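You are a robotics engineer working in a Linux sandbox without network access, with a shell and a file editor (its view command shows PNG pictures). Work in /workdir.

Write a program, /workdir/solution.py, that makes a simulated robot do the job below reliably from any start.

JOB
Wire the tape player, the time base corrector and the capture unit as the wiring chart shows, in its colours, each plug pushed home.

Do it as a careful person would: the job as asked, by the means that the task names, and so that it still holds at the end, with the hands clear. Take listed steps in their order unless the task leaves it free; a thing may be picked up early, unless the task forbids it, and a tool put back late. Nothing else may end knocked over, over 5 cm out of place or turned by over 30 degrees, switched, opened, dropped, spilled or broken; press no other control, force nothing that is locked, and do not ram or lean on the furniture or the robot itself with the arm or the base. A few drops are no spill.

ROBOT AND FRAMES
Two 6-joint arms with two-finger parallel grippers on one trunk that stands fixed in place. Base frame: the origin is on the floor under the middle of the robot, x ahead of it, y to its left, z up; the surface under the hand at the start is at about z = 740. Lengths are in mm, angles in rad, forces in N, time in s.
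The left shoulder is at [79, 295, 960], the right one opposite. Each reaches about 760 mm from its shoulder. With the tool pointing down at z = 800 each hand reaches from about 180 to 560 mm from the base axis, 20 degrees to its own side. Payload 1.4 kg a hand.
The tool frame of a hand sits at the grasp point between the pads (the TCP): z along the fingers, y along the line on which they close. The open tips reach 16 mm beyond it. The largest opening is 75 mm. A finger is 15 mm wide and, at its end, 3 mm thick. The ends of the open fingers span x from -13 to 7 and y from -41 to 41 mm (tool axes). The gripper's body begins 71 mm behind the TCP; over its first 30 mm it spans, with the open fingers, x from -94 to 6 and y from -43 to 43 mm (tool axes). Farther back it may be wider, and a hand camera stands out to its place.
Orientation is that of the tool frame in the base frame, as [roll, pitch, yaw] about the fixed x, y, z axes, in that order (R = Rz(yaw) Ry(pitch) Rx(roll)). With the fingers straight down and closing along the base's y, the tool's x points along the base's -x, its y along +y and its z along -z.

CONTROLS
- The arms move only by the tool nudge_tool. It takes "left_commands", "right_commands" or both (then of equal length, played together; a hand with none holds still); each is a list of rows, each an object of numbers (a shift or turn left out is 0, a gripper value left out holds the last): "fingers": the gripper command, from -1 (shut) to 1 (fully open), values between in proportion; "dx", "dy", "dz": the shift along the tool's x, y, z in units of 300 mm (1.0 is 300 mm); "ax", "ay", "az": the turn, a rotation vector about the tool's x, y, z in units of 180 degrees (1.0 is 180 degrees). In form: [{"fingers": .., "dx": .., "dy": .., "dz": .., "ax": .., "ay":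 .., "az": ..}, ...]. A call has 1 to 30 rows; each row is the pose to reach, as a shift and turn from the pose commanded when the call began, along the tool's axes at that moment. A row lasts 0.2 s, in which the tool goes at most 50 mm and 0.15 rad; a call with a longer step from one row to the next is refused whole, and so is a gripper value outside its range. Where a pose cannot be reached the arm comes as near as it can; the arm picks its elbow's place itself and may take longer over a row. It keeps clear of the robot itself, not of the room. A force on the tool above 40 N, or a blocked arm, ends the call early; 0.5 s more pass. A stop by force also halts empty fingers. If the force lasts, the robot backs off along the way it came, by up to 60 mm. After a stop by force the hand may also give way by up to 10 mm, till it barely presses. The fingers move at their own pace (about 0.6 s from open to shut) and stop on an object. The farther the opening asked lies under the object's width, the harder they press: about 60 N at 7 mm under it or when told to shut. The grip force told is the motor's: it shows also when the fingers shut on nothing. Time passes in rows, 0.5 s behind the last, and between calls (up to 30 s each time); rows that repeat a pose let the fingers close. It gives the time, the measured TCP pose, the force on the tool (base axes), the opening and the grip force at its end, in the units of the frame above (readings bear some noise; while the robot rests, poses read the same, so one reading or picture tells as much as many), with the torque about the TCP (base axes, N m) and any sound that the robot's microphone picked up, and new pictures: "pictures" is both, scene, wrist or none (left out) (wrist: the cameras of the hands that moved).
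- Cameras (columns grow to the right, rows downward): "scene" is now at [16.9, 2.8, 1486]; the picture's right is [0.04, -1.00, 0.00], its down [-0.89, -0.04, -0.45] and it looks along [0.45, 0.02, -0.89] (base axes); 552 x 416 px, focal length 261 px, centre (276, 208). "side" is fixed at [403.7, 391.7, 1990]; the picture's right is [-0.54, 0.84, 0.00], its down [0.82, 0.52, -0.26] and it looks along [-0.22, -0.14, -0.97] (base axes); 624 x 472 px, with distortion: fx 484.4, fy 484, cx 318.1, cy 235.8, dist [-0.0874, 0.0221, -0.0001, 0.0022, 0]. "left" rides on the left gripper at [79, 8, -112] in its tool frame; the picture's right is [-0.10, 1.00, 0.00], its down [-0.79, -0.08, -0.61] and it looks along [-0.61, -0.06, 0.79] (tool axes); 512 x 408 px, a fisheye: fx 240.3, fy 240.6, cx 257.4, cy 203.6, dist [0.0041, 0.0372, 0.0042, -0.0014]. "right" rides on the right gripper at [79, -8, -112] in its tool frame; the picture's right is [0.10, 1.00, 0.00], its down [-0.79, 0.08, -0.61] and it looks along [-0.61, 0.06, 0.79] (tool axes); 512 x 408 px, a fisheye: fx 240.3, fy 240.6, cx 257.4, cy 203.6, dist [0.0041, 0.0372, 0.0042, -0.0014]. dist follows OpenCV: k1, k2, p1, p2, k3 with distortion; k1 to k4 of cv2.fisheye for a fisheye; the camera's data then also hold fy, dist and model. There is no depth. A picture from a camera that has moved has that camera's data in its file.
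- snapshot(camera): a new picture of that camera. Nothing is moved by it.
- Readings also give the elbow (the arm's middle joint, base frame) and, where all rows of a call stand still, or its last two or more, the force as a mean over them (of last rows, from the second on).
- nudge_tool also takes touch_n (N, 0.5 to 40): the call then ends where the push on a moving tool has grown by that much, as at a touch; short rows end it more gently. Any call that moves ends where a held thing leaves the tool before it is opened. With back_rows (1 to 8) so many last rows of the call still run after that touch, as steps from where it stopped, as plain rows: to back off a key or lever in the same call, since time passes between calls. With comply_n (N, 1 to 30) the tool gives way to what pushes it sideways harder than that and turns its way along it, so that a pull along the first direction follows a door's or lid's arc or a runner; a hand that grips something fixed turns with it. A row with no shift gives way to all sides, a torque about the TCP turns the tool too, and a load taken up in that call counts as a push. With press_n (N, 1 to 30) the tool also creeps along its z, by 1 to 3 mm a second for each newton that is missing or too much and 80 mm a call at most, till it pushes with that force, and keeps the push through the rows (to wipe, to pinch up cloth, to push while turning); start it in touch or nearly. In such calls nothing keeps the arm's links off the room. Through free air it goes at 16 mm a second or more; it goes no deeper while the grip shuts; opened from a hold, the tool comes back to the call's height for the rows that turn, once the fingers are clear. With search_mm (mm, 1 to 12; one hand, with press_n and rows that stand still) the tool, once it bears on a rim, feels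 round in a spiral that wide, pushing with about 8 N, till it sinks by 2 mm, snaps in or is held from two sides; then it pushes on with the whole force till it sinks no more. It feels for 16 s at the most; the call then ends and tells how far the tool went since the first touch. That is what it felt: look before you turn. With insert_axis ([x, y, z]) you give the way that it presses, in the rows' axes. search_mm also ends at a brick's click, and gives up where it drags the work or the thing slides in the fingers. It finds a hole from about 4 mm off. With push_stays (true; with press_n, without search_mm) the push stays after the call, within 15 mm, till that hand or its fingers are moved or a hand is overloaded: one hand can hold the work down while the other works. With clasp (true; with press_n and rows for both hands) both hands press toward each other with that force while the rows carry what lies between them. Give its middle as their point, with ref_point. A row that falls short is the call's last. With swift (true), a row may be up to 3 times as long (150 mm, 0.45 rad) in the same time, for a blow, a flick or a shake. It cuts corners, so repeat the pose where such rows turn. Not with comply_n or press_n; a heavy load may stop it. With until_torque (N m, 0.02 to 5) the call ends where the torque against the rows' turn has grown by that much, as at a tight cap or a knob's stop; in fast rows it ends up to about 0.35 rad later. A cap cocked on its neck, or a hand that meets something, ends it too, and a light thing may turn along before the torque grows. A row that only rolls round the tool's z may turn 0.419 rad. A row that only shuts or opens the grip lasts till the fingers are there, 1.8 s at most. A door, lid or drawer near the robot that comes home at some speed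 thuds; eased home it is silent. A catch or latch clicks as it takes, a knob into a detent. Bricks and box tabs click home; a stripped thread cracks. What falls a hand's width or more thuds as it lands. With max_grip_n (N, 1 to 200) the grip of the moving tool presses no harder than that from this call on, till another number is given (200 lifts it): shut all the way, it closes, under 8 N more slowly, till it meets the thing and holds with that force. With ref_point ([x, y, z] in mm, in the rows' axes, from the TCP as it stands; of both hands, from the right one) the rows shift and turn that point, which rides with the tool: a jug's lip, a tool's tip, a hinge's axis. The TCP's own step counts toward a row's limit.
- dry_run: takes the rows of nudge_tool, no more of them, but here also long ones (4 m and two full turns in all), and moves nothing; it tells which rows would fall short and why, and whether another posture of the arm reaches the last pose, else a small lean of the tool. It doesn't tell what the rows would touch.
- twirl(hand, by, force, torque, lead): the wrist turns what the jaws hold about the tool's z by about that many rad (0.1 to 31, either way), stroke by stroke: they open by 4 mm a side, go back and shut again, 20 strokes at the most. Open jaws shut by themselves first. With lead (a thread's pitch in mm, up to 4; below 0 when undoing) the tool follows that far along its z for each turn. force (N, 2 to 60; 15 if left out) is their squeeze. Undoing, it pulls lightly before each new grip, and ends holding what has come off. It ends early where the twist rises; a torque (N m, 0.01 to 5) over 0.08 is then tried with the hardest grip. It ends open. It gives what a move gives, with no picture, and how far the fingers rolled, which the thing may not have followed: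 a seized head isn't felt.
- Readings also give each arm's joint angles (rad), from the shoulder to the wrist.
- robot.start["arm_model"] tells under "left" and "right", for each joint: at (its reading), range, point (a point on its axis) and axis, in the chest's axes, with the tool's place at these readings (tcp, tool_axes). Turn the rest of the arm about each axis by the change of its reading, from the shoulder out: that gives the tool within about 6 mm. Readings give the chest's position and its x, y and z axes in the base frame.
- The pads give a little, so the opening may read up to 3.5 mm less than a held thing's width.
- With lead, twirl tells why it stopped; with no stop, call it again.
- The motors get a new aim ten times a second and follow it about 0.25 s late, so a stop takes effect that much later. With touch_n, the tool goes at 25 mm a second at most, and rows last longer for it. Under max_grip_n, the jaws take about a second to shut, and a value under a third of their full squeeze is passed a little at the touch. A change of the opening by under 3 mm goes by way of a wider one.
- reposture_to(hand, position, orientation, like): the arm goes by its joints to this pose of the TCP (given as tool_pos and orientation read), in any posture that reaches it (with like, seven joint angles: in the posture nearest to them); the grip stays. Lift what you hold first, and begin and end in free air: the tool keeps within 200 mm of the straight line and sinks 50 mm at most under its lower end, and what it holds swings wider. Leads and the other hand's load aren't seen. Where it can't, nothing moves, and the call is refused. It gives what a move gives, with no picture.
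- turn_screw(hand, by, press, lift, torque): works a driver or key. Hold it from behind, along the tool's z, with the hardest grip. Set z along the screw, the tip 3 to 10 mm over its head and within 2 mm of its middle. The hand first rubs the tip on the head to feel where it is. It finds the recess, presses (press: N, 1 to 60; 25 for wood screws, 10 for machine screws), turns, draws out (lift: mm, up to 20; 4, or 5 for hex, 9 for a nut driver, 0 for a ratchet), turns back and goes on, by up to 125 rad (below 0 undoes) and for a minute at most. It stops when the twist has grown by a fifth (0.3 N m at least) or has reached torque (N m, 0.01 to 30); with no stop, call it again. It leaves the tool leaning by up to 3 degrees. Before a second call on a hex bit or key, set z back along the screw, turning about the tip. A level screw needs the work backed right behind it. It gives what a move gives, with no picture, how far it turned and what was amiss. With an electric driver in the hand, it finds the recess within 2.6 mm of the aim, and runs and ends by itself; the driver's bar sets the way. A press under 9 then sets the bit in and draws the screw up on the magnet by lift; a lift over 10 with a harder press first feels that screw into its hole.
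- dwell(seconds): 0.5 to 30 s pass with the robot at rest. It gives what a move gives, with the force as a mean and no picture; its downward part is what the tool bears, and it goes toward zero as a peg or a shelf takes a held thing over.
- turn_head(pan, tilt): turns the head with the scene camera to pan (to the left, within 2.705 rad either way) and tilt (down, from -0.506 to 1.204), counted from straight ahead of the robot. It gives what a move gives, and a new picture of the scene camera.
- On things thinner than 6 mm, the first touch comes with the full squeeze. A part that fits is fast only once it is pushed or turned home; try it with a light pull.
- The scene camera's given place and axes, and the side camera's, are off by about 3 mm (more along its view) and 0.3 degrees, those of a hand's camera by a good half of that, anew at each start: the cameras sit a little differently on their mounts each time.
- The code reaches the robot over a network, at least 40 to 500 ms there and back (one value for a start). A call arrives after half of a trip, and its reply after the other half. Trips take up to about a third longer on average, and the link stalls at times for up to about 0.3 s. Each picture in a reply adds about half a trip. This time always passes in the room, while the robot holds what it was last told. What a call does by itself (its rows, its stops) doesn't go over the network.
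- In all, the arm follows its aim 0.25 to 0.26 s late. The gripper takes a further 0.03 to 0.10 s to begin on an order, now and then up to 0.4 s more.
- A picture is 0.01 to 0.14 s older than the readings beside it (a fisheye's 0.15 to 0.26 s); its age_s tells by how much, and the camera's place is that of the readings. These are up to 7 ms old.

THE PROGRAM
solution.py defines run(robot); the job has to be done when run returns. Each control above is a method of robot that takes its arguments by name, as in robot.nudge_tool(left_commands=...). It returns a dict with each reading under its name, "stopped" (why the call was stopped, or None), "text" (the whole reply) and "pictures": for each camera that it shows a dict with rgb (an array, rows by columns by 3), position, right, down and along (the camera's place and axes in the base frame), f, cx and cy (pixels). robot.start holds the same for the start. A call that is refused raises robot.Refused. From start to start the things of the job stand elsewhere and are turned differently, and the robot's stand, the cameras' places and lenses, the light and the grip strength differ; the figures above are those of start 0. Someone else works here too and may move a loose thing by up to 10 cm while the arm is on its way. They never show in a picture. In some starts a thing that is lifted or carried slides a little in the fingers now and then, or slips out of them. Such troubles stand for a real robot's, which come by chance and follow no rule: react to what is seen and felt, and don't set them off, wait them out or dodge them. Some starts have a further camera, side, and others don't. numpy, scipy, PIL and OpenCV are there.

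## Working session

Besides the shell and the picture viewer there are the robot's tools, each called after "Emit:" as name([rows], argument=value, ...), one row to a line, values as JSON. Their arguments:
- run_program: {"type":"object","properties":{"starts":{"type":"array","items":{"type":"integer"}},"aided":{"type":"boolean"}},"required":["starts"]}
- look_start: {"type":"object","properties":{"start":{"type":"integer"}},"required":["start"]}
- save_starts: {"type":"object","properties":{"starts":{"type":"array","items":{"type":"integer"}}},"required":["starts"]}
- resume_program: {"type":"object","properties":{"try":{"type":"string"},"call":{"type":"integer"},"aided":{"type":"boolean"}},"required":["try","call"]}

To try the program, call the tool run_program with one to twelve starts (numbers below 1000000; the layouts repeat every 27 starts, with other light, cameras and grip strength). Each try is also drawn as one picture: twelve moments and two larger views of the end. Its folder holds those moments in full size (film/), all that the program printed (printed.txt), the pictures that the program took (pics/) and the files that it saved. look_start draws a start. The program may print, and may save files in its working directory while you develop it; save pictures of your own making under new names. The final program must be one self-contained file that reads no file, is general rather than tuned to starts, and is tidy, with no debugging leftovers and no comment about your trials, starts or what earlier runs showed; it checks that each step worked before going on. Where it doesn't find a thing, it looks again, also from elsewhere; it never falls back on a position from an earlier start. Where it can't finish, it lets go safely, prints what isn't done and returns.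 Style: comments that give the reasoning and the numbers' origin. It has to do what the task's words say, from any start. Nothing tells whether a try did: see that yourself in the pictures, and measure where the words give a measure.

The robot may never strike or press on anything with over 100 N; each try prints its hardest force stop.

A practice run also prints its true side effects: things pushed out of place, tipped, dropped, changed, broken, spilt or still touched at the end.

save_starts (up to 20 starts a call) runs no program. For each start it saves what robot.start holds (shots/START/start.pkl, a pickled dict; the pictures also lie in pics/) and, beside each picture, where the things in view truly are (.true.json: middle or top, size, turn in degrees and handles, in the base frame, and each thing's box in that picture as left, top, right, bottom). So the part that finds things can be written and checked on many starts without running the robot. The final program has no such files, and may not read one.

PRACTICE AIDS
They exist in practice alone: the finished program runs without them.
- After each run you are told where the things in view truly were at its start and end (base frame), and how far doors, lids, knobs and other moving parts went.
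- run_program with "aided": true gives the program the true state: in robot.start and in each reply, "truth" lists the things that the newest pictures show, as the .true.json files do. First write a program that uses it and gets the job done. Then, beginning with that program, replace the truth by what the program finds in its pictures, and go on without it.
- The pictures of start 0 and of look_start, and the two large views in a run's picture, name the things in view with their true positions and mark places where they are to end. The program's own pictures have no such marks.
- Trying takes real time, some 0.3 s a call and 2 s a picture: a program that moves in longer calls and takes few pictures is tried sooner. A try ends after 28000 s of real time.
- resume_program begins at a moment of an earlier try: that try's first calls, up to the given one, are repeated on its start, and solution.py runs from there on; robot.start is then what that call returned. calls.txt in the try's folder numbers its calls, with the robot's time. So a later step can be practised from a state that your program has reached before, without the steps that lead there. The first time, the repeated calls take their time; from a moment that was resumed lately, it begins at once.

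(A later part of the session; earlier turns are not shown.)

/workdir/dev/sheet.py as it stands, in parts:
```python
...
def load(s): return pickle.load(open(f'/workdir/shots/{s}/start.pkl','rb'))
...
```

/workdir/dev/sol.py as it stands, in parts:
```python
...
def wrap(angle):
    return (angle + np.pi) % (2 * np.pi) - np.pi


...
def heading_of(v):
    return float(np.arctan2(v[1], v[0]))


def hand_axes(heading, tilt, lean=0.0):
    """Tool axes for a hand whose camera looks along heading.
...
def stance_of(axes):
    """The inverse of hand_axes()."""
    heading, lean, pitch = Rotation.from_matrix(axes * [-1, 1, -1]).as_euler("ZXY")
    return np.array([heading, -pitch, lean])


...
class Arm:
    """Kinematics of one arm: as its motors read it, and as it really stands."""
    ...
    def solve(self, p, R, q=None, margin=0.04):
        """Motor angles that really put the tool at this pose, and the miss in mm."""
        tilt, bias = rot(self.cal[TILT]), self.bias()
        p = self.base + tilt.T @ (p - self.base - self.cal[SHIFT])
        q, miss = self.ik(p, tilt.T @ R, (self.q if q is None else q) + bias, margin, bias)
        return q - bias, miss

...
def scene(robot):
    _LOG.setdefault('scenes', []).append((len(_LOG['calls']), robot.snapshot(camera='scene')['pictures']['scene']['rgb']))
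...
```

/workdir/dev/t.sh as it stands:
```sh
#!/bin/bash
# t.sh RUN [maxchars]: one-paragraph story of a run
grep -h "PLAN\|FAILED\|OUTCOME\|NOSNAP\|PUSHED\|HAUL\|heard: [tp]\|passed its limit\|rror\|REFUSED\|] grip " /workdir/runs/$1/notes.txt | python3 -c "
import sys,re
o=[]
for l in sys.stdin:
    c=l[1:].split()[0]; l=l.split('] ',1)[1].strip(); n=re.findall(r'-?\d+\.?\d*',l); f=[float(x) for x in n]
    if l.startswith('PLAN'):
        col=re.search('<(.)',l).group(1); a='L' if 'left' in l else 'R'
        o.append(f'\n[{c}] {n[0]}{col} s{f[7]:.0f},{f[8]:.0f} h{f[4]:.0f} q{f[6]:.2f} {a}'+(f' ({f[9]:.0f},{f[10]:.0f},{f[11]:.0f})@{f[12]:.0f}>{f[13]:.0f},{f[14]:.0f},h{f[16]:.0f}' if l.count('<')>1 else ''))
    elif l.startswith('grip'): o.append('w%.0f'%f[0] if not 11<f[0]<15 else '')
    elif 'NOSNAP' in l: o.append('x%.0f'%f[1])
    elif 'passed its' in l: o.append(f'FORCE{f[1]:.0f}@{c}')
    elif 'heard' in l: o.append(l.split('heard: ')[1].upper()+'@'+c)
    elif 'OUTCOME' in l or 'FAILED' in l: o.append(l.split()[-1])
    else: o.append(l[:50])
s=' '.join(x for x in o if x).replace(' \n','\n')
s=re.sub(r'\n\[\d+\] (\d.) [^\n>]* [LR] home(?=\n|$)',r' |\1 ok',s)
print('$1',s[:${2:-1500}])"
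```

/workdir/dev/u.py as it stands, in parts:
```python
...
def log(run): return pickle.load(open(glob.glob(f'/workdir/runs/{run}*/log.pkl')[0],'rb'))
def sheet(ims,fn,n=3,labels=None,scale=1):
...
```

Emit:
run_program(starts=[2,3,6,7,11,4,16,22,5,13,17,23])

```text
start 2: the program ran to its end; ended at 1405 s after 584 calls; force stops 0; side effects: none; picture: runs/017_start2/film.png
truly, at the start (base frame, mm): white lead middle [177.0, 263.0, 624.0]; white plug middle [247.0, 358.0, 751.0], turned -139.0 degrees; white plug middle [272.0, 309.0, 751.0], turned -79.0 degrees; red lead middle [407.0, -53.0, 742.0]; red plug middle [389.0, -245.0, 747.0], turned 21.0 degrees; red plug middle [431.0, -245.0, 747.0], turned 149.0 degrees; yellow lead middle [375.0, 214.0, 743.0]; yellow plug middle [408.0, 332.0, 747.0], turned -8.0 degrees; yellow plug middle [446.0, 314.0, 747.0], turned 146.0 degrees; yellow lead middle [366.0, -223.0, 743.0]; yellow plug middle [362.0, -334.0, 747.0], turned -9.0 degrees; yellow plug middle [403.0, -343.0, 747.0], turned 163.0 degrees
truly, at the end (base frame, mm): white lead middle [246.0, 311.0, 623.0]; white plug middle [200.0, 306.0, 306.0], turned -103.0 degrees; white plug middle [480.0, 320.0, 776.0], turned -91.0 degrees; red lead middle [370.0, 22.0, 760.0]; red plug middle [481.0, -221.0, 776.0], turned 89.0 degrees; red plug middle [481.0, 270.0, 776.0], turned 90.0 degrees; yellow lead middle [357.0, 73.0, 756.0]; yellow plug middle [470.0, 158.0, 776.0], turned -87.0 degrees; yellow plug middle [471.0, -11.0, 776.0], turned 90.0 degrees; yellow lead middle [362.0, -36.0, 759.0]; yellow plug middle [471.0, -107.0, 776.0], turned -92.0 degrees; yellow plug middle [471.0, 61.0, 776.0], turned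 -83.0 degrees; wiring chart middle [375.0, 685.0, 873.0], turned -78.0 degrees
Not done: no plug is home in capture L IN.

start 3: the program ran to its end; ended at 929 s after 462 calls; force stops 2, the hardest at 40 N; side effects: none; picture: runs/017_start3/film.png
truly, at the start (base frame, mm): white lead middle [296.0, 28.0, 743.0]; white plug middle [252.0, 217.0, 747.0], turned 176.0 degrees; white plug middle [292.0, 220.0, 747.0], turned 173.0 degrees; red lead middle [345.0, -286.0, 742.0]; red plug middle [446.0, -451.0, 747.0], turned 53.0 degrees; red plug middle [479.0, -425.0, 747.0], turned -176.0 degrees; yellow lead middle [348.0, 103.0, 744.0]; yellow plug middle [386.0, 220.0, 747.0], turned -28.0 degrees; yellow plug middle [423.0, 201.0, 747.0], turned -29.0 degrees; yellow lead middle [312.0, -278.0, 743.0]; yellow plug middle [318.0, -401.0, 747.0], turned 20.0 degrees; yellow plug middle [358.0, -392.0, 747.0], turned -174.0 degrees
truly, at the end (base frame, mm): white lead middle [360.0, -36.0, 755.0]; white plug middle [480.0, 220.0, 776.0], turned -94.0 degrees; white plug middle [481.0, -270.0, 776.0], turned -93.0 degrees; red lead middle [364.0, -72.0, 760.0]; red plug middle [480.0, -321.0, 776.0], turned -90.0 degrees; red plug middle [481.0, 170.0, 776.0], turned -90.0 degrees; yellow lead middle [372.0, 6.0, 769.0]; yellow plug middle [470.0, 58.0, 777.0], turned -110.0 degrees; yellow plug middle [471.0, -111.0, 776.0], turned -89.0 degrees; yellow lead middle [358.0, -119.0, 754.0]; yellow plug middle [470.0, -207.0, 776.0], turned -86.0 degrees; yellow plug middle [471.0, -39.0, 776.0], turned 87.0 degrees; wiring chart middle [374.0, 614.0, 873.0], turned -78.0 degrees
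All four leads are plugged home.

start 6: the program ran to its end; ended at 1069 s after 544 calls; force stops 0; side effects: none; picture: runs/017_start6/film.png
truly, at the start (base frame, mm): white lead middle [304.0, 80.0, 742.0]; white plug middle [304.0, 273.0, 747.0], turned 168.0 degrees; white plug middle [346.0, 269.0, 747.0], turned 169.0 degrees; red lead middle [406.0, 22.0, 743.0]; red plug middle [400.0, -171.0, 747.0], turned -57.0 degrees; red plug middle [442.0, -168.0, 747.0], turned 149.0 degrees; yellow lead middle [485.0, 116.0, 743.0]; yellow plug middle [444.0, 232.0, 747.0], turned 27.0 degrees; yellow plug middle [485.0, 239.0, 747.0], turned -179.0 degrees; yellow lead middle [397.0, -208.0, 743.0]; yellow plug middle [356.0, -325.0, 747.0], turned 6.0 degrees; yellow plug middle [398.0, -331.0, 747.0], turned 160.0 degrees
truly, at the end (base frame, mm): white lead middle [396.0, 66.0, 753.0]; white plug middle [531.0, 320.0, 776.0], turned -90.0 degrees; white plug middle [531.0, -170.0, 776.0], turned -90.0 degrees; red lead middle [424.0, 20.0, 761.0]; red plug middle [531.0, -221.0, 776.0], turned -91.0 degrees; red plug middle [531.0, 270.0, 776.0], turned -89.0 degrees; yellow lead middle [423.0, 72.0, 755.0]; yellow plug middle [520.0, -11.0, 776.0], turned 107.0 degrees; yellow plug middle [521.0, 158.0, 776.0], turned 10.0 degrees; yellow lead middle [430.0, -18.0, 762.0]; yellow plug middle [520.0, -106.0, 776.0], turned -88.0 degrees; yellow plug middle [521.0, 61.0, 776.0], turned -90.0 degrees; wiring chart middle [434.0, 684.0, 873.0], turned -78.0 degrees
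All four leads are plugged home.

start 7: the program ran to its end; ended at 1559 s after 736 calls; force stops 0; side effects: none; picture: runs/017_start7/film.png
truly, at the start (base frame, mm): white lead middle [354.0, -47.0, 742.0]; white plug middle [269.0, 127.0, 747.0], turned -167.0 degrees; white plug middle [309.0, 141.0, 747.0], turned -165.0 degrees; red lead middle [312.0, -159.0, 743.0]; red plug middle [390.0, -336.0, 747.0], turned -155.0 degrees; red plug middle [428.0, -314.0, 747.0], turned -13.0 degrees; yellow lead middle [447.0, 74.0, 743.0]; yellow plug middle [376.0, 174.0, 747.0], turned 43.0 degrees; yellow plug middle [414.0, 192.0, 747.0], turned -163.0 degrees; yellow lead middle [348.0, -298.0, 743.0]; yellow plug middle [278.0, -398.0, 747.0], turned -15.0 degrees; yellow plug middle [317.0, -419.0, 747.0], turned -23.0 degrees
truly, at the end (base frame, mm): white lead middle [249.0, -262.0, 627.0]; white plug middle [198.0, -239.0, 314.0], turned -21.0 degrees; white plug middle [480.0, -320.0, 776.0], turned -86.0 degrees; red lead middle [393.0, -142.0, 769.0]; red plug middle [481.0, -371.0, 776.0], turned 89.0 degrees; red plug middle [481.0, 120.0, 776.0], turned 90.0 degrees; yellow lead middle [359.0, -73.0, 755.0]; yellow plug middle [471.0, 8.0, 776.0], turned -97.0 degrees; yellow plug middle [471.0, -161.0, 776.0], turned 87.0 degrees; yellow lead middle [398.0, -220.0, 771.0]; yellow plug middle [471.0, -257.0, 776.0], turned 92.0 degrees; yellow plug middle [470.0, -90.0, 776.0], turned 96.0 degrees; wiring chart middle [381.0, 533.0, 873.0], turned -78.0 degrees
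Not done: no plug is home in player L OUT.

start 11: the program ran to its end; ended at 1097 s after 483 calls; force stops 0; side effects: none; picture: runs/017_start11/film.png
truly, at the start (base frame, mm): white lead middle [324.0, 93.0, 742.0]; white plug middle [270.0, 279.0, 747.0], turned -177.0 degrees; white plug middle [311.0, 286.0, 747.0], turned -175.0 degrees; red lead middle [454.0, -245.0, 742.0]; red plug middle [424.0, -435.0, 747.0], turned 136.0 degrees; red plug middle [465.0, -437.0, 747.0], turned 173.0 degrees; yellow lead middle [396.0, 131.0, 743.0]; yellow plug middle [354.0, 246.0, 747.0], turned 28.0 degrees; yellow plug middle [396.0, 253.0, 747.0], turned -179.0 degrees; yellow lead middle [271.0, -236.0, 743.0]; yellow plug middle [258.0, -358.0, 747.0], turned 11.0 degrees; yellow plug middle [299.0, -356.0, 747.0], turned 177.0 degrees
truly, at the end (base frame, mm): white lead middle [370.0, -18.0, 754.0]; white plug middle [480.0, 220.0, 776.0], turned -85.0 degrees; white plug middle [481.0, -270.0, 776.0], turned 93.0 degrees; red lead middle [362.0, -88.0, 757.0]; red plug middle [481.0, -321.0, 776.0], turned 91.0 degrees; red plug middle [481.0, 170.0, 776.0], turned 90.0 degrees; yellow lead middle [361.0, -37.0, 755.0]; yellow plug middle [471.0, 58.0, 776.0], turned -86.0 degrees; yellow plug middle [471.0, -111.0, 776.0], turned 56.0 degrees; yellow lead middle [430.0, -202.0, 766.0]; yellow plug middle [472.0, -285.0, 752.0], turned -15.0 degrees; yellow plug middle [469.0, -40.0, 776.0], turned 63.0 degrees; wiring chart middle [384.0, 584.0, 873.0], turned -78.0 degrees
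Not done: no plug is home in capture VIDEO IN.

start 4: the program ran to its end; ended at 948 s after 449 calls; force stops 0; side effects: none; picture: runs/017_start4/film.png
truly, at the start (base frame, mm): white lead middle [382.0, 84.0, 742.0]; white plug middle [316.0, 265.0, 747.0], turned -173.0 degrees; white plug middle [356.0, 275.0, 747.0], turned -171.0 degrees; red lead middle [598.0, -225.0, 785.0]; red plug middle [517.0, -356.0, 747.0], turned 158.0 degrees; red plug middle [558.0, -372.0, 747.0], turned -23.0 degrees; yellow lead middle [478.0, 144.0, 743.0]; yellow plug middle [436.0, 260.0, 747.0], turned 28.0 degrees; yellow plug middle [478.0, 267.0, 747.0], turned -178.0 degrees; yellow lead middle [298.0, -116.0, 743.0]; yellow plug middle [300.0, -239.0, 747.0], turned 36.0 degrees; yellow plug middle [341.0, -232.0, 747.0], turned -175.0 degrees; wiring chart middle [434.0, 634.0, 873.0], turned -78.0 degrees
truly, at the end (base frame, mm): white lead middle [415.0, 22.0, 759.0]; white plug middle [531.0, 270.0, 776.0], turned -87.0 degrees; white plug middle [531.0, -220.0, 776.0], turned -90.0 degrees; red lead middle [451.0, -2.0, 762.0]; red plug middle [531.0, -271.0, 776.0], turned 89.0 degrees; red plug middle [531.0, 220.0, 776.0], turned -92.0 degrees; yellow lead middle [413.0, 2.0, 763.0]; yellow plug middle [521.0, 108.0, 776.0], turned -90.0 degrees; yellow plug middle [521.0, -61.0, 776.0], turned -103.0 degrees; yellow lead middle [407.0, -66.0, 758.0]; yellow plug middle [519.0, -157.0, 775.0], turned -107.0 degrees; yellow plug middle [521.0, 11.0, 775.0], turned -153.0 degrees; wiring chart middle [434.0, 634.0, 873.0], turned -78.0 degrees
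All four leads are plugged home.

start 16: the program ran to its end; ended at 1418 s after 633 calls; force stops 1, the hardest at 40 N; side effects: dub lead white a on the floor; dub lead white b on the floor; picture: runs/017_start16/film.png
truly, at the start (base frame, mm): white lead middle [223.0, 232.0, 607.0]; white plug middle [285.0, 283.0, 764.0], turned 170.0 degrees; white plug middle [308.0, 205.0, 754.0], turned -145.0 degrees; red lead middle [347.0, -111.0, 744.0]; red plug middle [448.0, -275.0, 747.0], turned -144.0 degrees; red plug middle [481.0, -250.0, 747.0], turned -141.0 degrees; yellow lead middle [382.0, 149.0, 743.0]; yellow plug middle [400.0, 270.0, 747.0], turned 0.0 degrees; yellow plug middle [440.0, 257.0, 747.0], turned 153.0 degrees; yellow lead middle [363.0, -197.0, 743.0]; yellow plug middle [311.0, -309.0, 747.0], turned 142.0 degrees; yellow plug middle [351.0, -320.0, 747.0], turned 159.0 degrees
truly, at the end (base frame, mm): white lead middle [149.0, 244.0, 5.0]; white plug middle [301.0, 198.0, 7.0], turned -26.0 degrees; white plug middle [-17.0, 235.0, 7.0], turned -18.0 degrees; red lead middle [424.0, -77.0, 778.0]; red plug middle [531.0, -321.0, 776.0], turned 90.0 degrees; red plug middle [531.0, 170.0, 776.0], turned 90.0 degrees; yellow lead middle [407.0, -28.0, 756.0]; yellow plug middle [521.0, 58.0, 776.0], turned 89.0 degrees; yellow plug middle [520.0, -111.0, 776.0], turned -89.0 degrees; yellow lead middle [428.0, -96.0, 773.0]; yellow plug middle [520.0, -206.0, 777.0], turned -82.0 degrees; yellow plug middle [521.0, -39.0, 776.0], turned -94.0 degrees; wiring chart middle [430.0, 587.0, 873.0], turned -79.0 degrees
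Not done: no plug is home in capture L IN, player L OUT.

start 22: the program ran to its end; ended at 948 s after 492 calls; force stops 1, the hardest at 40 N; side effects: none; picture: runs/017_start22/film.png
truly, at the start (base frame, mm): white lead middle [175.0, 82.0, 626.0]; white plug middle [256.0, 180.0, 748.0], turned -49.0 degrees; white plug middle [262.0, 148.0, 747.0], turned -51.0 degrees; red lead middle [387.0, -230.0, 742.0]; red plug middle [432.0, -418.0, 747.0], turned 162.0 degrees; red plug middle [471.0, -404.0, 747.0], turned -164.0 degrees; yellow lead middle [426.0, 107.0, 743.0]; yellow plug middle [366.0, 214.0, 747.0], turned 37.0 degrees; yellow plug middle [406.0, 228.0, 747.0], turned -169.0 degrees; yellow lead middle [238.0, -135.0, 742.0]; yellow plug middle [273.0, -254.0, 747.0], turned -154.0 degrees; yellow plug middle [311.0, -235.0, 747.0], turned -154.0 degrees
truly, at the end (base frame, mm): white lead middle [372.0, -23.0, 760.0]; white plug middle [481.0, -270.0, 776.0], turned 88.0 degrees; white plug middle [481.0, 220.0, 776.0], turned 89.0 degrees; red lead middle [353.0, -74.0, 756.0]; red plug middle [481.0, 170.0, 776.0], turned -90.0 degrees; red plug middle [481.0, -321.0, 776.0], turned 89.0 degrees; yellow lead middle [358.0, -30.0, 755.0]; yellow plug middle [469.0, 57.0, 777.0], turned -110.0 degrees; yellow plug middle [471.0, -111.0, 776.0], turned 98.0 degrees; yellow lead middle [357.0, -122.0, 755.0]; yellow plug middle [470.0, -207.0, 776.0], turned 86.0 degrees; yellow plug middle [471.0, -39.0, 776.0], turned -91.0 degrees; wiring chart middle [381.0, 565.0, 873.0], turned -77.0 degrees
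All four leads are plugged home.

start 5: the program ran to its end; ended at 1522 s after 659 calls; force stops 11, the hardest at 57 N; side effects: none; picture: runs/017_start5/film.png
truly, at the start (base frame, mm): white lead middle [307.0, 59.0, 744.0]; white plug middle [277.0, 251.0, 747.0], turned -15.0 degrees; white plug middle [318.0, 250.0, 748.0], turned -24.0 degrees; red lead middle [502.0, -169.0, 778.0]; red plug middle [404.0, -282.0, 747.0], turned 69.0 degrees; red plug middle [439.0, -307.0, 747.0], turned -35.0 degrees; yellow lead middle [317.0, 225.0, 743.0]; yellow plug middle [360.0, 340.0, 747.0], turned -22.0 degrees; yellow plug middle [397.0, 319.0, 747.0], turned 146.0 degrees; yellow lead middle [314.0, -81.0, 743.0]; yellow plug middle [227.0, -169.0, 747.0], turned 144.0 degrees; yellow plug middle [262.0, -192.0, 747.0], turned -27.0 degrees
truly, at the end (base frame, mm): white lead middle [350.0, 55.0, 765.0]; white plug middle [431.0, 320.0, 776.0], turned 92.0 degrees; white plug middle [431.0, -170.0, 776.0], turned -91.0 degrees; red lead middle [397.0, 56.0, 774.0]; red plug middle [431.0, -221.0, 776.0], turned 90.0 degrees; red plug middle [430.0, 270.0, 776.0], turned -91.0 degrees; yellow lead middle [315.0, 53.0, 768.0]; yellow plug middle [420.0, 158.0, 775.0], turned -87.0 degrees; yellow plug middle [421.0, -11.0, 776.0], turned -95.0 degrees; yellow lead middle [327.0, -21.0, 760.0]; yellow plug middle [419.0, -106.0, 776.0], turned -124.0 degrees; yellow plug middle [421.0, 61.0, 776.0], turned -93.0 degrees; wiring chart middle [323.0, 675.0, 873.0], turned -78.0 degrees
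All four leads are plugged home.

start 13: the program ran to its end; ended at 1519 s after 612 calls; force stops 0; side effects: none; picture: runs/017_start13/film.png
truly, at the start (base frame, mm): white lead middle [292.0, 138.0, 742.0]; white plug middle [258.0, 328.0, 747.0], turned 176.0 degrees; white plug middle [300.0, 332.0, 747.0], turned 180.0 degrees; red lead middle [392.0, -17.0, 746.0]; red plug middle [419.0, -204.0, 747.0], turned 9.0 degrees; red plug middle [471.0, -195.0, 747.0], turned 19.0 degrees; yellow lead middle [444.0, 246.0, 743.0]; yellow plug middle [374.0, 347.0, 747.0], turned 42.0 degrees; yellow plug middle [413.0, 365.0, 747.0], turned -164.0 degrees; yellow lead middle [372.0, -100.0, 744.0]; yellow plug middle [291.0, -199.0, 747.0], turned 151.0 degrees; yellow plug middle [333.0, -213.0, 747.0], turned 147.0 degrees
truly, at the end (base frame, mm): white lead middle [349.0, 68.0, 759.0]; white plug middle [481.0, 320.0, 776.0], turned -71.0 degrees; white plug middle [481.0, -170.0, 776.0], turned -91.0 degrees; red lead middle [349.0, 84.0, 778.0]; red plug middle [187.0, 10.0, 690.0], turned -106.0 degrees; red plug middle [481.0, 270.0, 776.0], turned -90.0 degrees; yellow lead middle [357.0, 73.0, 757.0]; yellow plug middle [470.0, 158.0, 776.0], turned -95.0 degrees; yellow plug middle [470.0, -11.0, 776.0], turned 107.0 degrees; yellow lead middle [382.0, 16.0, 774.0]; yellow plug middle [470.0, -105.0, 776.0], turned 95.0 degrees; yellow plug middle [471.0, 61.0, 776.0], turned 89.0 degrees; wiring chart middle [383.0, 684.0, 873.0], turned -78.0 degrees
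Not done: no plug is home in capture R IN.

start 17: the program ran to its end; ended at 2195 s after 846 calls; force stops 0; side effects: none; picture: runs/017_start17/film.png
truly, at the start (base frame, mm): white lead middle [284.0, -13.0, 742.0]; white plug middle [215.0, 168.0, 747.0], turned -172.0 degrees; white plug middle [256.0, 179.0, 747.0], turned -170.0 degrees; red lead middle [339.0, -327.0, 742.0]; red plug middle [426.0, -500.0, 747.0], turned 175.0 degrees; red plug middle [461.0, -477.0, 747.0], turned -151.0 degrees; yellow lead middle [353.0, 128.0, 743.0]; yellow plug middle [319.0, 246.0, 747.0], turned 24.0 degrees; yellow plug middle [361.0, 251.0, 747.0], turned 178.0 degrees; yellow lead middle [232.0, -353.0, 743.0]; yellow plug middle [288.0, -463.0, 747.0], turned 44.0 degrees; yellow plug middle [322.0, -438.0, 747.0], turned -150.0 degrees
truly, at the end (base frame, mm): white lead middle [250.0, -113.0, 753.0]; white plug middle [182.0, 193.0, 747.0], turned 178.0 degrees; white plug middle [430.0, -320.0, 776.0], turned -74.0 degrees; red lead middle [305.0, -127.0, 755.0]; red plug middle [431.0, 120.0, 776.0], turned 91.0 degrees; red plug middle [430.0, -371.0, 776.0], turned 90.0 degrees; yellow lead middle [309.0, -82.0, 753.0]; yellow plug middle [421.0, 8.0, 776.0], turned 100.0 degrees; yellow plug middle [420.0, -161.0, 775.0], turned -85.0 degrees; yellow lead middle [307.0, -172.0, 754.0]; yellow plug middle [421.0, -257.0, 776.0], turned -93.0 degrees; yellow plug middle [421.0, -89.0, 776.0], turned 98.0 degrees; wiring chart middle [325.0, 526.0, 873.0], turned -78.0 degrees
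Not done: no plug is home in player L OUT.

start 23: the program ran to its end; ended at 1510 s after 650 calls; force stops 1, the hardest at 46 N; side effects: none; picture: runs/017_start23/film.png
truly, at the start (base frame, mm): white lead middle [219.0, 117.0, 742.0]; white plug middle [216.0, 310.0, 747.0], turned 168.0 degrees; white plug middle [258.0, 306.0, 747.0], turned 170.0 degrees; red lead middle [381.0, -166.0, 743.0]; red plug middle [374.0, -328.0, 747.0], turned -27.0 degrees; red plug middle [409.0, -351.0, 747.0], turned 140.0 degrees; yellow lead middle [311.0, 196.0, 743.0]; yellow plug middle [305.0, 319.0, 747.0], turned 11.0 degrees; yellow plug middle [347.0, 313.0, 747.0], turned 164.0 degrees; yellow lead middle [290.0, -74.0, 743.0]; yellow plug middle [218.0, -175.0, 747.0], turned -19.0 degrees; yellow plug middle [256.0, -193.0, 747.0], turned 146.0 degrees
truly, at the end (base frame, mm): white lead middle [304.0, 8.0, 773.0]; white plug middle [431.0, 270.0, 776.0], turned 90.0 degrees; white plug middle [431.0, -220.0, 776.0], turned -89.0 degrees; red lead middle [315.0, -22.0, 761.0]; red plug middle [430.0, 220.0, 776.0], turned 90.0 degrees; red plug middle [431.0, -271.0, 776.0], turned 51.0 degrees; yellow lead middle [308.0, 25.0, 755.0]; yellow plug middle [421.0, 108.0, 776.0], turned 90.0 degrees; yellow plug middle [421.0, -61.0, 776.0], turned -82.0 degrees; yellow lead middle [231.0, -6.0, 714.0]; yellow plug middle [155.0, -28.0, 548.0], turned -86.0 degrees; yellow plug middle [420.0, 11.0, 776.0], turned -57.0 degrees; wiring chart middle [333.0, 602.0, 873.0], turned -79.0 degrees
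Not done: no plug is home in capture VIDEO IN.
```

```bash
cd /workdir/dev; for s in 2 7 13 23 17 11 16 5; do ./t.sh 017_start$s 900; done; cat > sc.py <<'E'
# sc.py RUN_startN [i j ...] : scene pictures
from u import *
import sys
L=pickle.load(open(f'/workdir/runs/{sys.argv[1]}/log.pkl','rb')); S=L['scenes']; idx=[int(a) for a in sys.argv[2:]] or range(len(S))
print([c for c,_ in S],S[0][1].shape)
sheet([S[i][1] for i in idx],'sc.png',4,[f'{i} c{S[i][0]}' for i in idx],0.7)
E
python sc.py 017_start7
```

```text
017_start2 
[10] 5y s8,40 h63 q0.89 L (0,35,-10)@12>319,-18,h-65 |5y ok |3y ok |4y ok |6y ok
[210] 1r s549,55 h-94 q0.91 R (12,35,0)@12>350,200,h25 |1r ok |8r ok
[324] 0w s16,225 h24 q0.90 L (20,15,18)@12>350,240,h25
[345] 0w s79,125 h16 q0.93 L THUD@359 home
[408] 7w s154,-11 h-32 q0.77 L (20,35,10)@-12>375,80,h0 gone
[420] 7w s153,-12 h-30 q0.81 L (20,35,10)@-12>375,80,h0 gone
[444] 7w s-58,-58 h31 q0.78 L (-25,15,0)@44>376,-60,h0 gone
[507] 7w s154,-10 h-32 q0.78 L (20,35,10)@-12>396,80,h25 gone
[533] 7w s-58,-57 h31 q0.78 L (-25,15,0)@44>376,-60,h-0 gone
[546] 7w s151,-10 h-31 q0.83 L (20,35,10)@-12>376,80,h25 gone
017_start7 
[10] 5y s-21,71 h113 q0.93 R (-20,35,-10)@12>415,-224,h-0 |5y ok |3y ok |4y ok |6y ok
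[197] 1r s467,62 h-63 q0.86 R (20,35,10)@12>378,101,h0 |1r ok
[269] 8r s318,131 h-13 q0.82 R x4 x3 x4 x3 x2 x2 x1 missed |8r ok |7w ok
[514] 0w s151,-8 h-31 q0.79 L (25,35,0)@-12>353,160,h0 gone
[541] 0w s80,-13 h-14 q0.75 L (12,35,0)@-12>353,161,h0 gone
[568] 0w s420,252 h-74 q0.74 L gone
[637] 0w s150,-8 h-31 q0.78 L (25,35,0)@-12>354,160,h-0 gone
[664] 0w s80,-13 h-13 q0.76 L (12,35,0)@-12>354,160,h-0 gone
[691] 0w s418,251 h-76 q0.74 L gone
017_start13  |5y ok |3y ok
[87] 4y s529,151 h-122 q0.94 L (25,35,0)@12>421,59,h-0 |4y ok |6y ok
[204] 1r s500,26 h-61 q0.85 L (-20,35,18)@12>381,239,h-0
[233] 1r s163,128 h48 q0.92 L x1 home
[307] 8r s314,284 h-147 q0.74 L (0,35,-10)@12>355,-182,h-25 gone
[337] 8r s349,130 h155 q0.75 R (0,-8,0)@12>355,-102,h-0 gone
[367] 8r s338,98 h-13 q0.75 R gone |7w ok |0w ok
[510] 8r s312,285 h-143 q0.74 L (0,35,-10)@12>356,-181,h-25 gone
[540] 8r s290,146 h-16 q0.73 R gone
[572] 8r s340,98 h-15 q0.74 R gone
017_start23  |5y ok |3y ok
[95] 4y s462,180 h-114 q0.93 L THUD@116 home
[159] 6y s284,160 h-16 q0.74 R (-20,15,-18)@12>352,-217,h0 gone
[185] 6y s289,151 h-22 q0.75 R (-25,15,0)@12>351,-197,h0 gone
[211] 6y s272,186 h-7 q0.70 R (168,15,0)@12>331,-158,h-45 gone
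[243] 1r s583,56 h-126 q0.92 R (180,35,0)@12>328,202,h-65 |1r ok
[314] 8r s512,36 h-43 q0.87 R (25,35,0)@12>332,-238,h-45 w21 failed
[327] 8r s510,35 h-45 q0.89 R (180,-8,0)@-12>332,-238,h-45 w0 failed
[342] 8r s510,35 h-45 q0.89 R (180,-8,0)@12>331,-238,h-45 |8r ok |7w ok
[448] 0w s-35,248 h95 q0.91 L (0,15,18)@12>328,242,h45 FORCE46@452 FORCE0@452 gone
[456] 0w s-35,249 h93 q0.90 L (0,15,18)@-12>328,242,h45 failed
[460] 0w s-35,246 h96 q0.92 L (0,15,18)@-12>328,242,h45 w6 w5 |0w ok
[553] 6y s265,202 h173 q0.72 R gone
[586] 6y s271,180 h-29 q0.69 R (-20,15,-18)@12>351,-158,h0 gone
[612] 6y s283,253 h34 q0.70 R (-20,-8,10)@12>331,-78,h-65 gone
017_start17  |5y ok |3y ok |4y ok |6y ok
[166] 1r s657,16 h-56 q0.95 R x-25 partly PUSHED 1 7.68 home
[239] 8r s591,0 h-68 q0.87 R (-25,-8,0)@12>303,-198,h65 w15
[264] 8r s365,128 h3 q0.92 R (0,15,0)@12>347,-38,h0 |8r ok |7w ok
[378] 0w s-14,251 h85 q0.95 R (20,35,18)@44>346,162,h25 w0 failed
[398] 0w s-12,253 h86 q0.91 R (20,35,18)@-12>346,162,h0 w0 failed
[429] 0w s-11,252 h86 q0.91 R (20,35,18)@44>346,163,h25 gone
[446] 0w s-11,252 h85 q0.90 R (20,35,18)@44>346,163,h26 w0 failed
[474] 0w s-11,252 h86 q0.92 R (20,35,18)@12>346,163,h0 gone
[496] 0w s151,-9 h-31 q0.82 L (25,35,0)@-12>346,163,h26 gone
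[506] 0w s152,-9 h-32 q0.80 L (20,35,10)@-12>346,163,h0 gone
[552] 0w s-10,252 h86 q0.93 R (20,35,18)@12>346,162,h0 w0 failed
[583] 0w s-12,252 h86 q0.91 R (20,35,18)@-12>346,162,h0 w0 failed
[610] 0w s-11,252 h86 q0.91 R (20,35,18)@44>346,162,h25 w0 failed
[642] 0w s-12,252 h86 q0.91 R (20,35,18)@12>34
017_start11  |5y ok |3y ok |4y ok |6y ok
[159] 1r s642,21 h-95 q0.84 R (20,35,18)@12>379,160,h0 |1r ok |8r ok
[268] 7w s-54,172 h103 q0.95 R (0,35,-10)@12>380,-239,h-45 failed
[278] 7w s-54,172 h104 q0.92 R (-12,35,0)@-12>380,-159,h-25 failed
[288] 7w s-54,172 h104 q0.92 L (-12,35,0)@44>355,-139,h-25 w5 w5
[316] 7w s377,129 h-36 q0.85 R POP@328 home |0w ok
[411] 6y s500,7 h66 q0.85 R (0,35,-18)@12>380,-60,h0 gone
[419] 6y s500,6 h66 q0.85 R (0,35,-10)@-12>355,-200,h25 gone
[445] 6y s156,-7 h-38 q0.76 L (20,35,10)@-12>380,-60,h0 gone
017_start16  |5y ok |3y ok |4y ok |6y ok
[174] 1r s458,59 h-51 q0.86 R (20,35,18)@12>405,124,h1
[203] 1r s98,111 h59 q0.94 L x-22 partly PUSHED 1 9.11 home |8r ok
[307] 0w s7,240 h-22 q0.95 L (0,-8,0)@12>405,224,h0
[334] 0w s-5,180 h-5 q0.89 L FORCE40@343 FORCE0@343 w18 failed
[349] 0w s-4,179 h-5 q0.91 L (0,15,0)@-12>430,224,h0 w7 w7 THUD@363 THUD@370
[396] 0w s140,-9 h23 q0.74 L (-12,35,0)@-12>405,223,h0 gone
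[425] 0w s-68,-91 h33 q0.74 L (-25,35,0)@44>406,223,h0 gone
[454] 0w s256,28 h-77 q0.75 R (180,-8,-18)@-12>376,102,h-25 gone
[525] 0w s255,28 h-90 q0.72 L (0,35,18)@-12>406,223,h0 gone
[559] 0w s418,32 h-80 q0.76 R (0,35,10)@-12>376,162,h0 gone
[590] 0w s145,-10 h-21 q0.72 L (12,35,0)@-12>406,222,h0 gone
017_start5 
[10] 5y s3,39 h61 q0.92 L (0,35,-10)@12>364,39,h-0
[37] 5y s276,11 h-81 q0.90 L (0,35,18)@-12>365,37,h-0 w1 failed
[52] 5y s280,10 h-82 q0.91 R (160,35,-18)@-12>325,78,h-65 FORCE48@59 FORCE0@59 FORCE44@61 FORCE0@61 FORCE41@63 FORCE0@63 w0 failed
[73] 5y s282,9 h-81 q0.91 L (0,35,18)@22>345,38,h-0 FORCE57@78 FORCE0@78 FORCE41@80 FORCE0@80 FORCE41@82 FORCE0@82 w0 failed
[90] 5y s280,10 h-82 q0.91 R (160,35,-18)@-12>325,78,h-65 FORCE40@103 FORCE0@103 w26 failed
[116] 5y s281,8 h-82 q0.91 L (0,15,18)@-12>345,38,h-0 FORCE40@120 FORCE0@120 w0 failed
[136] 5y s280,10 h-83 q0.91 R (160,35,-18)@-12>325,58,h-65 FORCE40@142 FORCE0@142 FORCE40@144 FORCE0@144 FORCE40@146 FORCE0@146 w0 failed
[158] 5y s280,10 h-82 q0.92 R (160,35,-18)@-12>325,78,h-65 w5 w4 |5y ok |3y ok |4y ok |6y ok
[354] 1r s613,-10 h-130 q0.91 R (25,15,0)@12>345,-142,h-25 w0 failed
[379] 1r s611,-12 h-125 q0.85 R (25,-8,0)@-12>325
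[32, 54, 71, 90, 111, 135, 157, 177, 194, 209, 243, 264, 286, 416, 439, 467, 488] (416, 552, 3)
```

View /workdir/dev/v/sc.png

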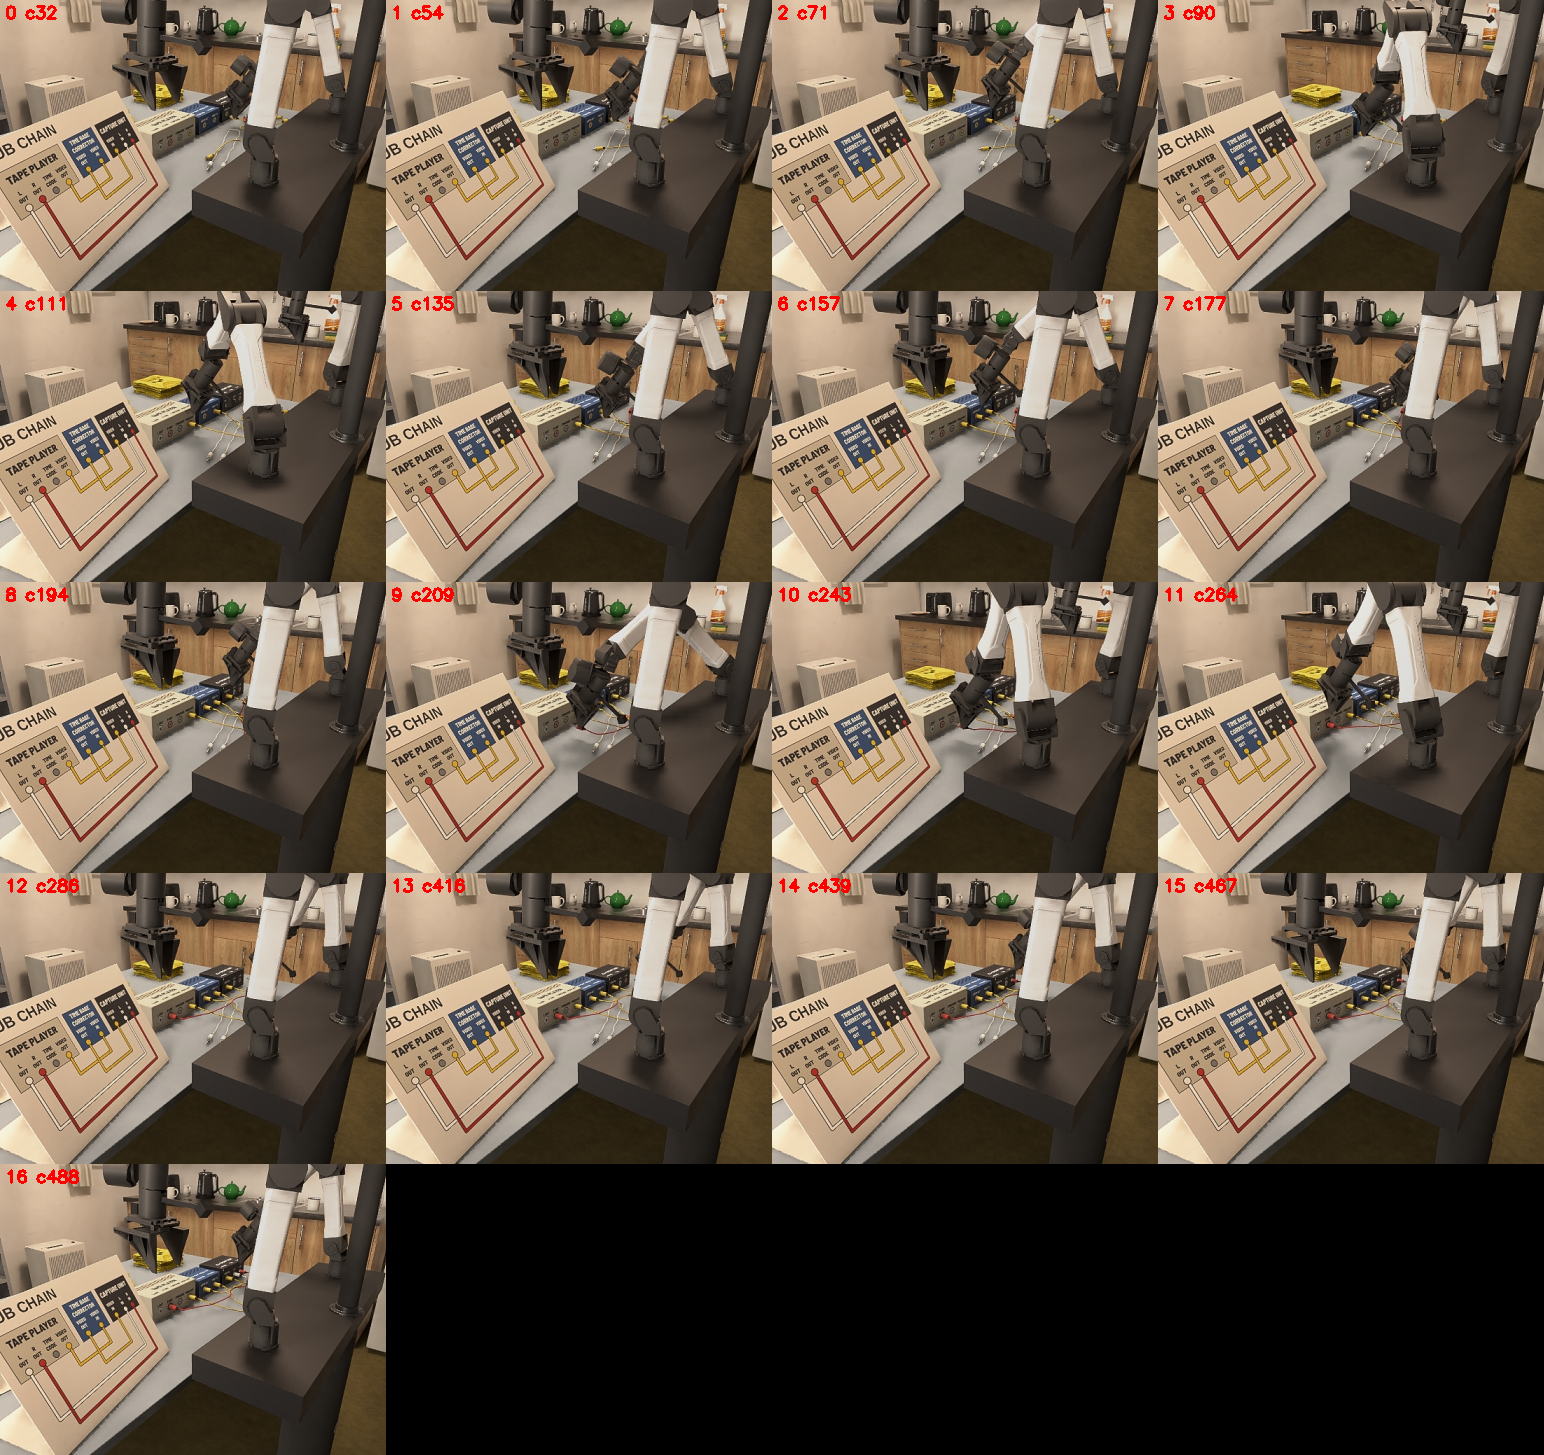

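```bash
cd /workdir/dev
python - <<'E'
from u import *
from sol import *
S=pickle.load(open('/workdir/shots/0/start.pkl','rb'))
a=Arm(S,'left'); print(np.degrees(a.limits).round())
def ok(p,R):
    b=heading_of(p-a.base); best=(99,None)
    for q3,q2,q4 in ((2.0,0.5,0.7),(1.0,0.2,1.2)):
        q,m=a.solve(p,R,np.array([-b,q2,q3,q4,1.57,wrap(stance_of(R)[0]-b)]),0.05)
        if m<best[0]: best=(m,q)
    return best
for z in (1245,1470):
  for x,y in ((230,300),(330,300),(420,300),(330,150),(330,0),(330,-100),(330,450)):
    p=np.array([x,y,z]); b=heading_of(p-a.base)
    print(z,x,y,' '.join(f"t{t}:{'%.0f'%m if m>1 else np.degrees(q[1:4]).round().astype(int)}" for t in (35,50,65,80,95) for m,q in [ok(p,hand_axes(b,np.radians(t)))]))
E
```

```text
[[-148.  173.]
 [ -88.  118.]
 [  26.  175.]
 [ -88.   88.]
 [   2.  178.]
 [-118.  118.]]
1245 230 300 t35:99 t50:46 t65:[-39  81  73] t80:[-54 100  54] t95:[-67 117  35]
1245 330 300 t35:99 t50:[-9 56 84] t65:[-26  81  60] t80:[-40 102  38] t95:[-50 121  15]
1245 420 300 t35:99 t50:[11 35 84] t65:[-11  73  53] t80:[-24  97  27] t95:[-32 116   1]
1245 330 150 t35:99 t50:[-2 49 82] t65:[-20  79  56] t80:[-33 101  32] t95:[-43 120   8]
1245 330 0 t35:99 t50:76 t65:[-2 66 51] t80:[-15  92  23] t95:[-23 112  -4]
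1245 330 -100 t35:99 t50:99 t65:[18 42 55] t80:[ 1 78 21] t95:[ -6 100  -8]
1245 330 450 t35:99 t50:[-2 49 82] t65:[-20  79  56] t80:[-33 101  32] t95:[-43 120   8]
1470 230 300 t35:99 t50:99 t65:99 t80:99 t95:99
1470 330 300 t35:99 t50:99 t65:99 t80:99 t95:99
1470 420 300 t35:99 t50:99 t65:99 t80:99 t95:99
1470 330 150 t35:99 t50:99 t65:99 t80:99 t95:99
1470 330 0 t35:99 t50:99 t65:99 t80:99 t95:99
1470 330 -100 t35:99 t50:99 t65:99 t80:99 t95:99
1470 330 450 t35:99 t50:99 t65:99 t80:99 t95:99
```

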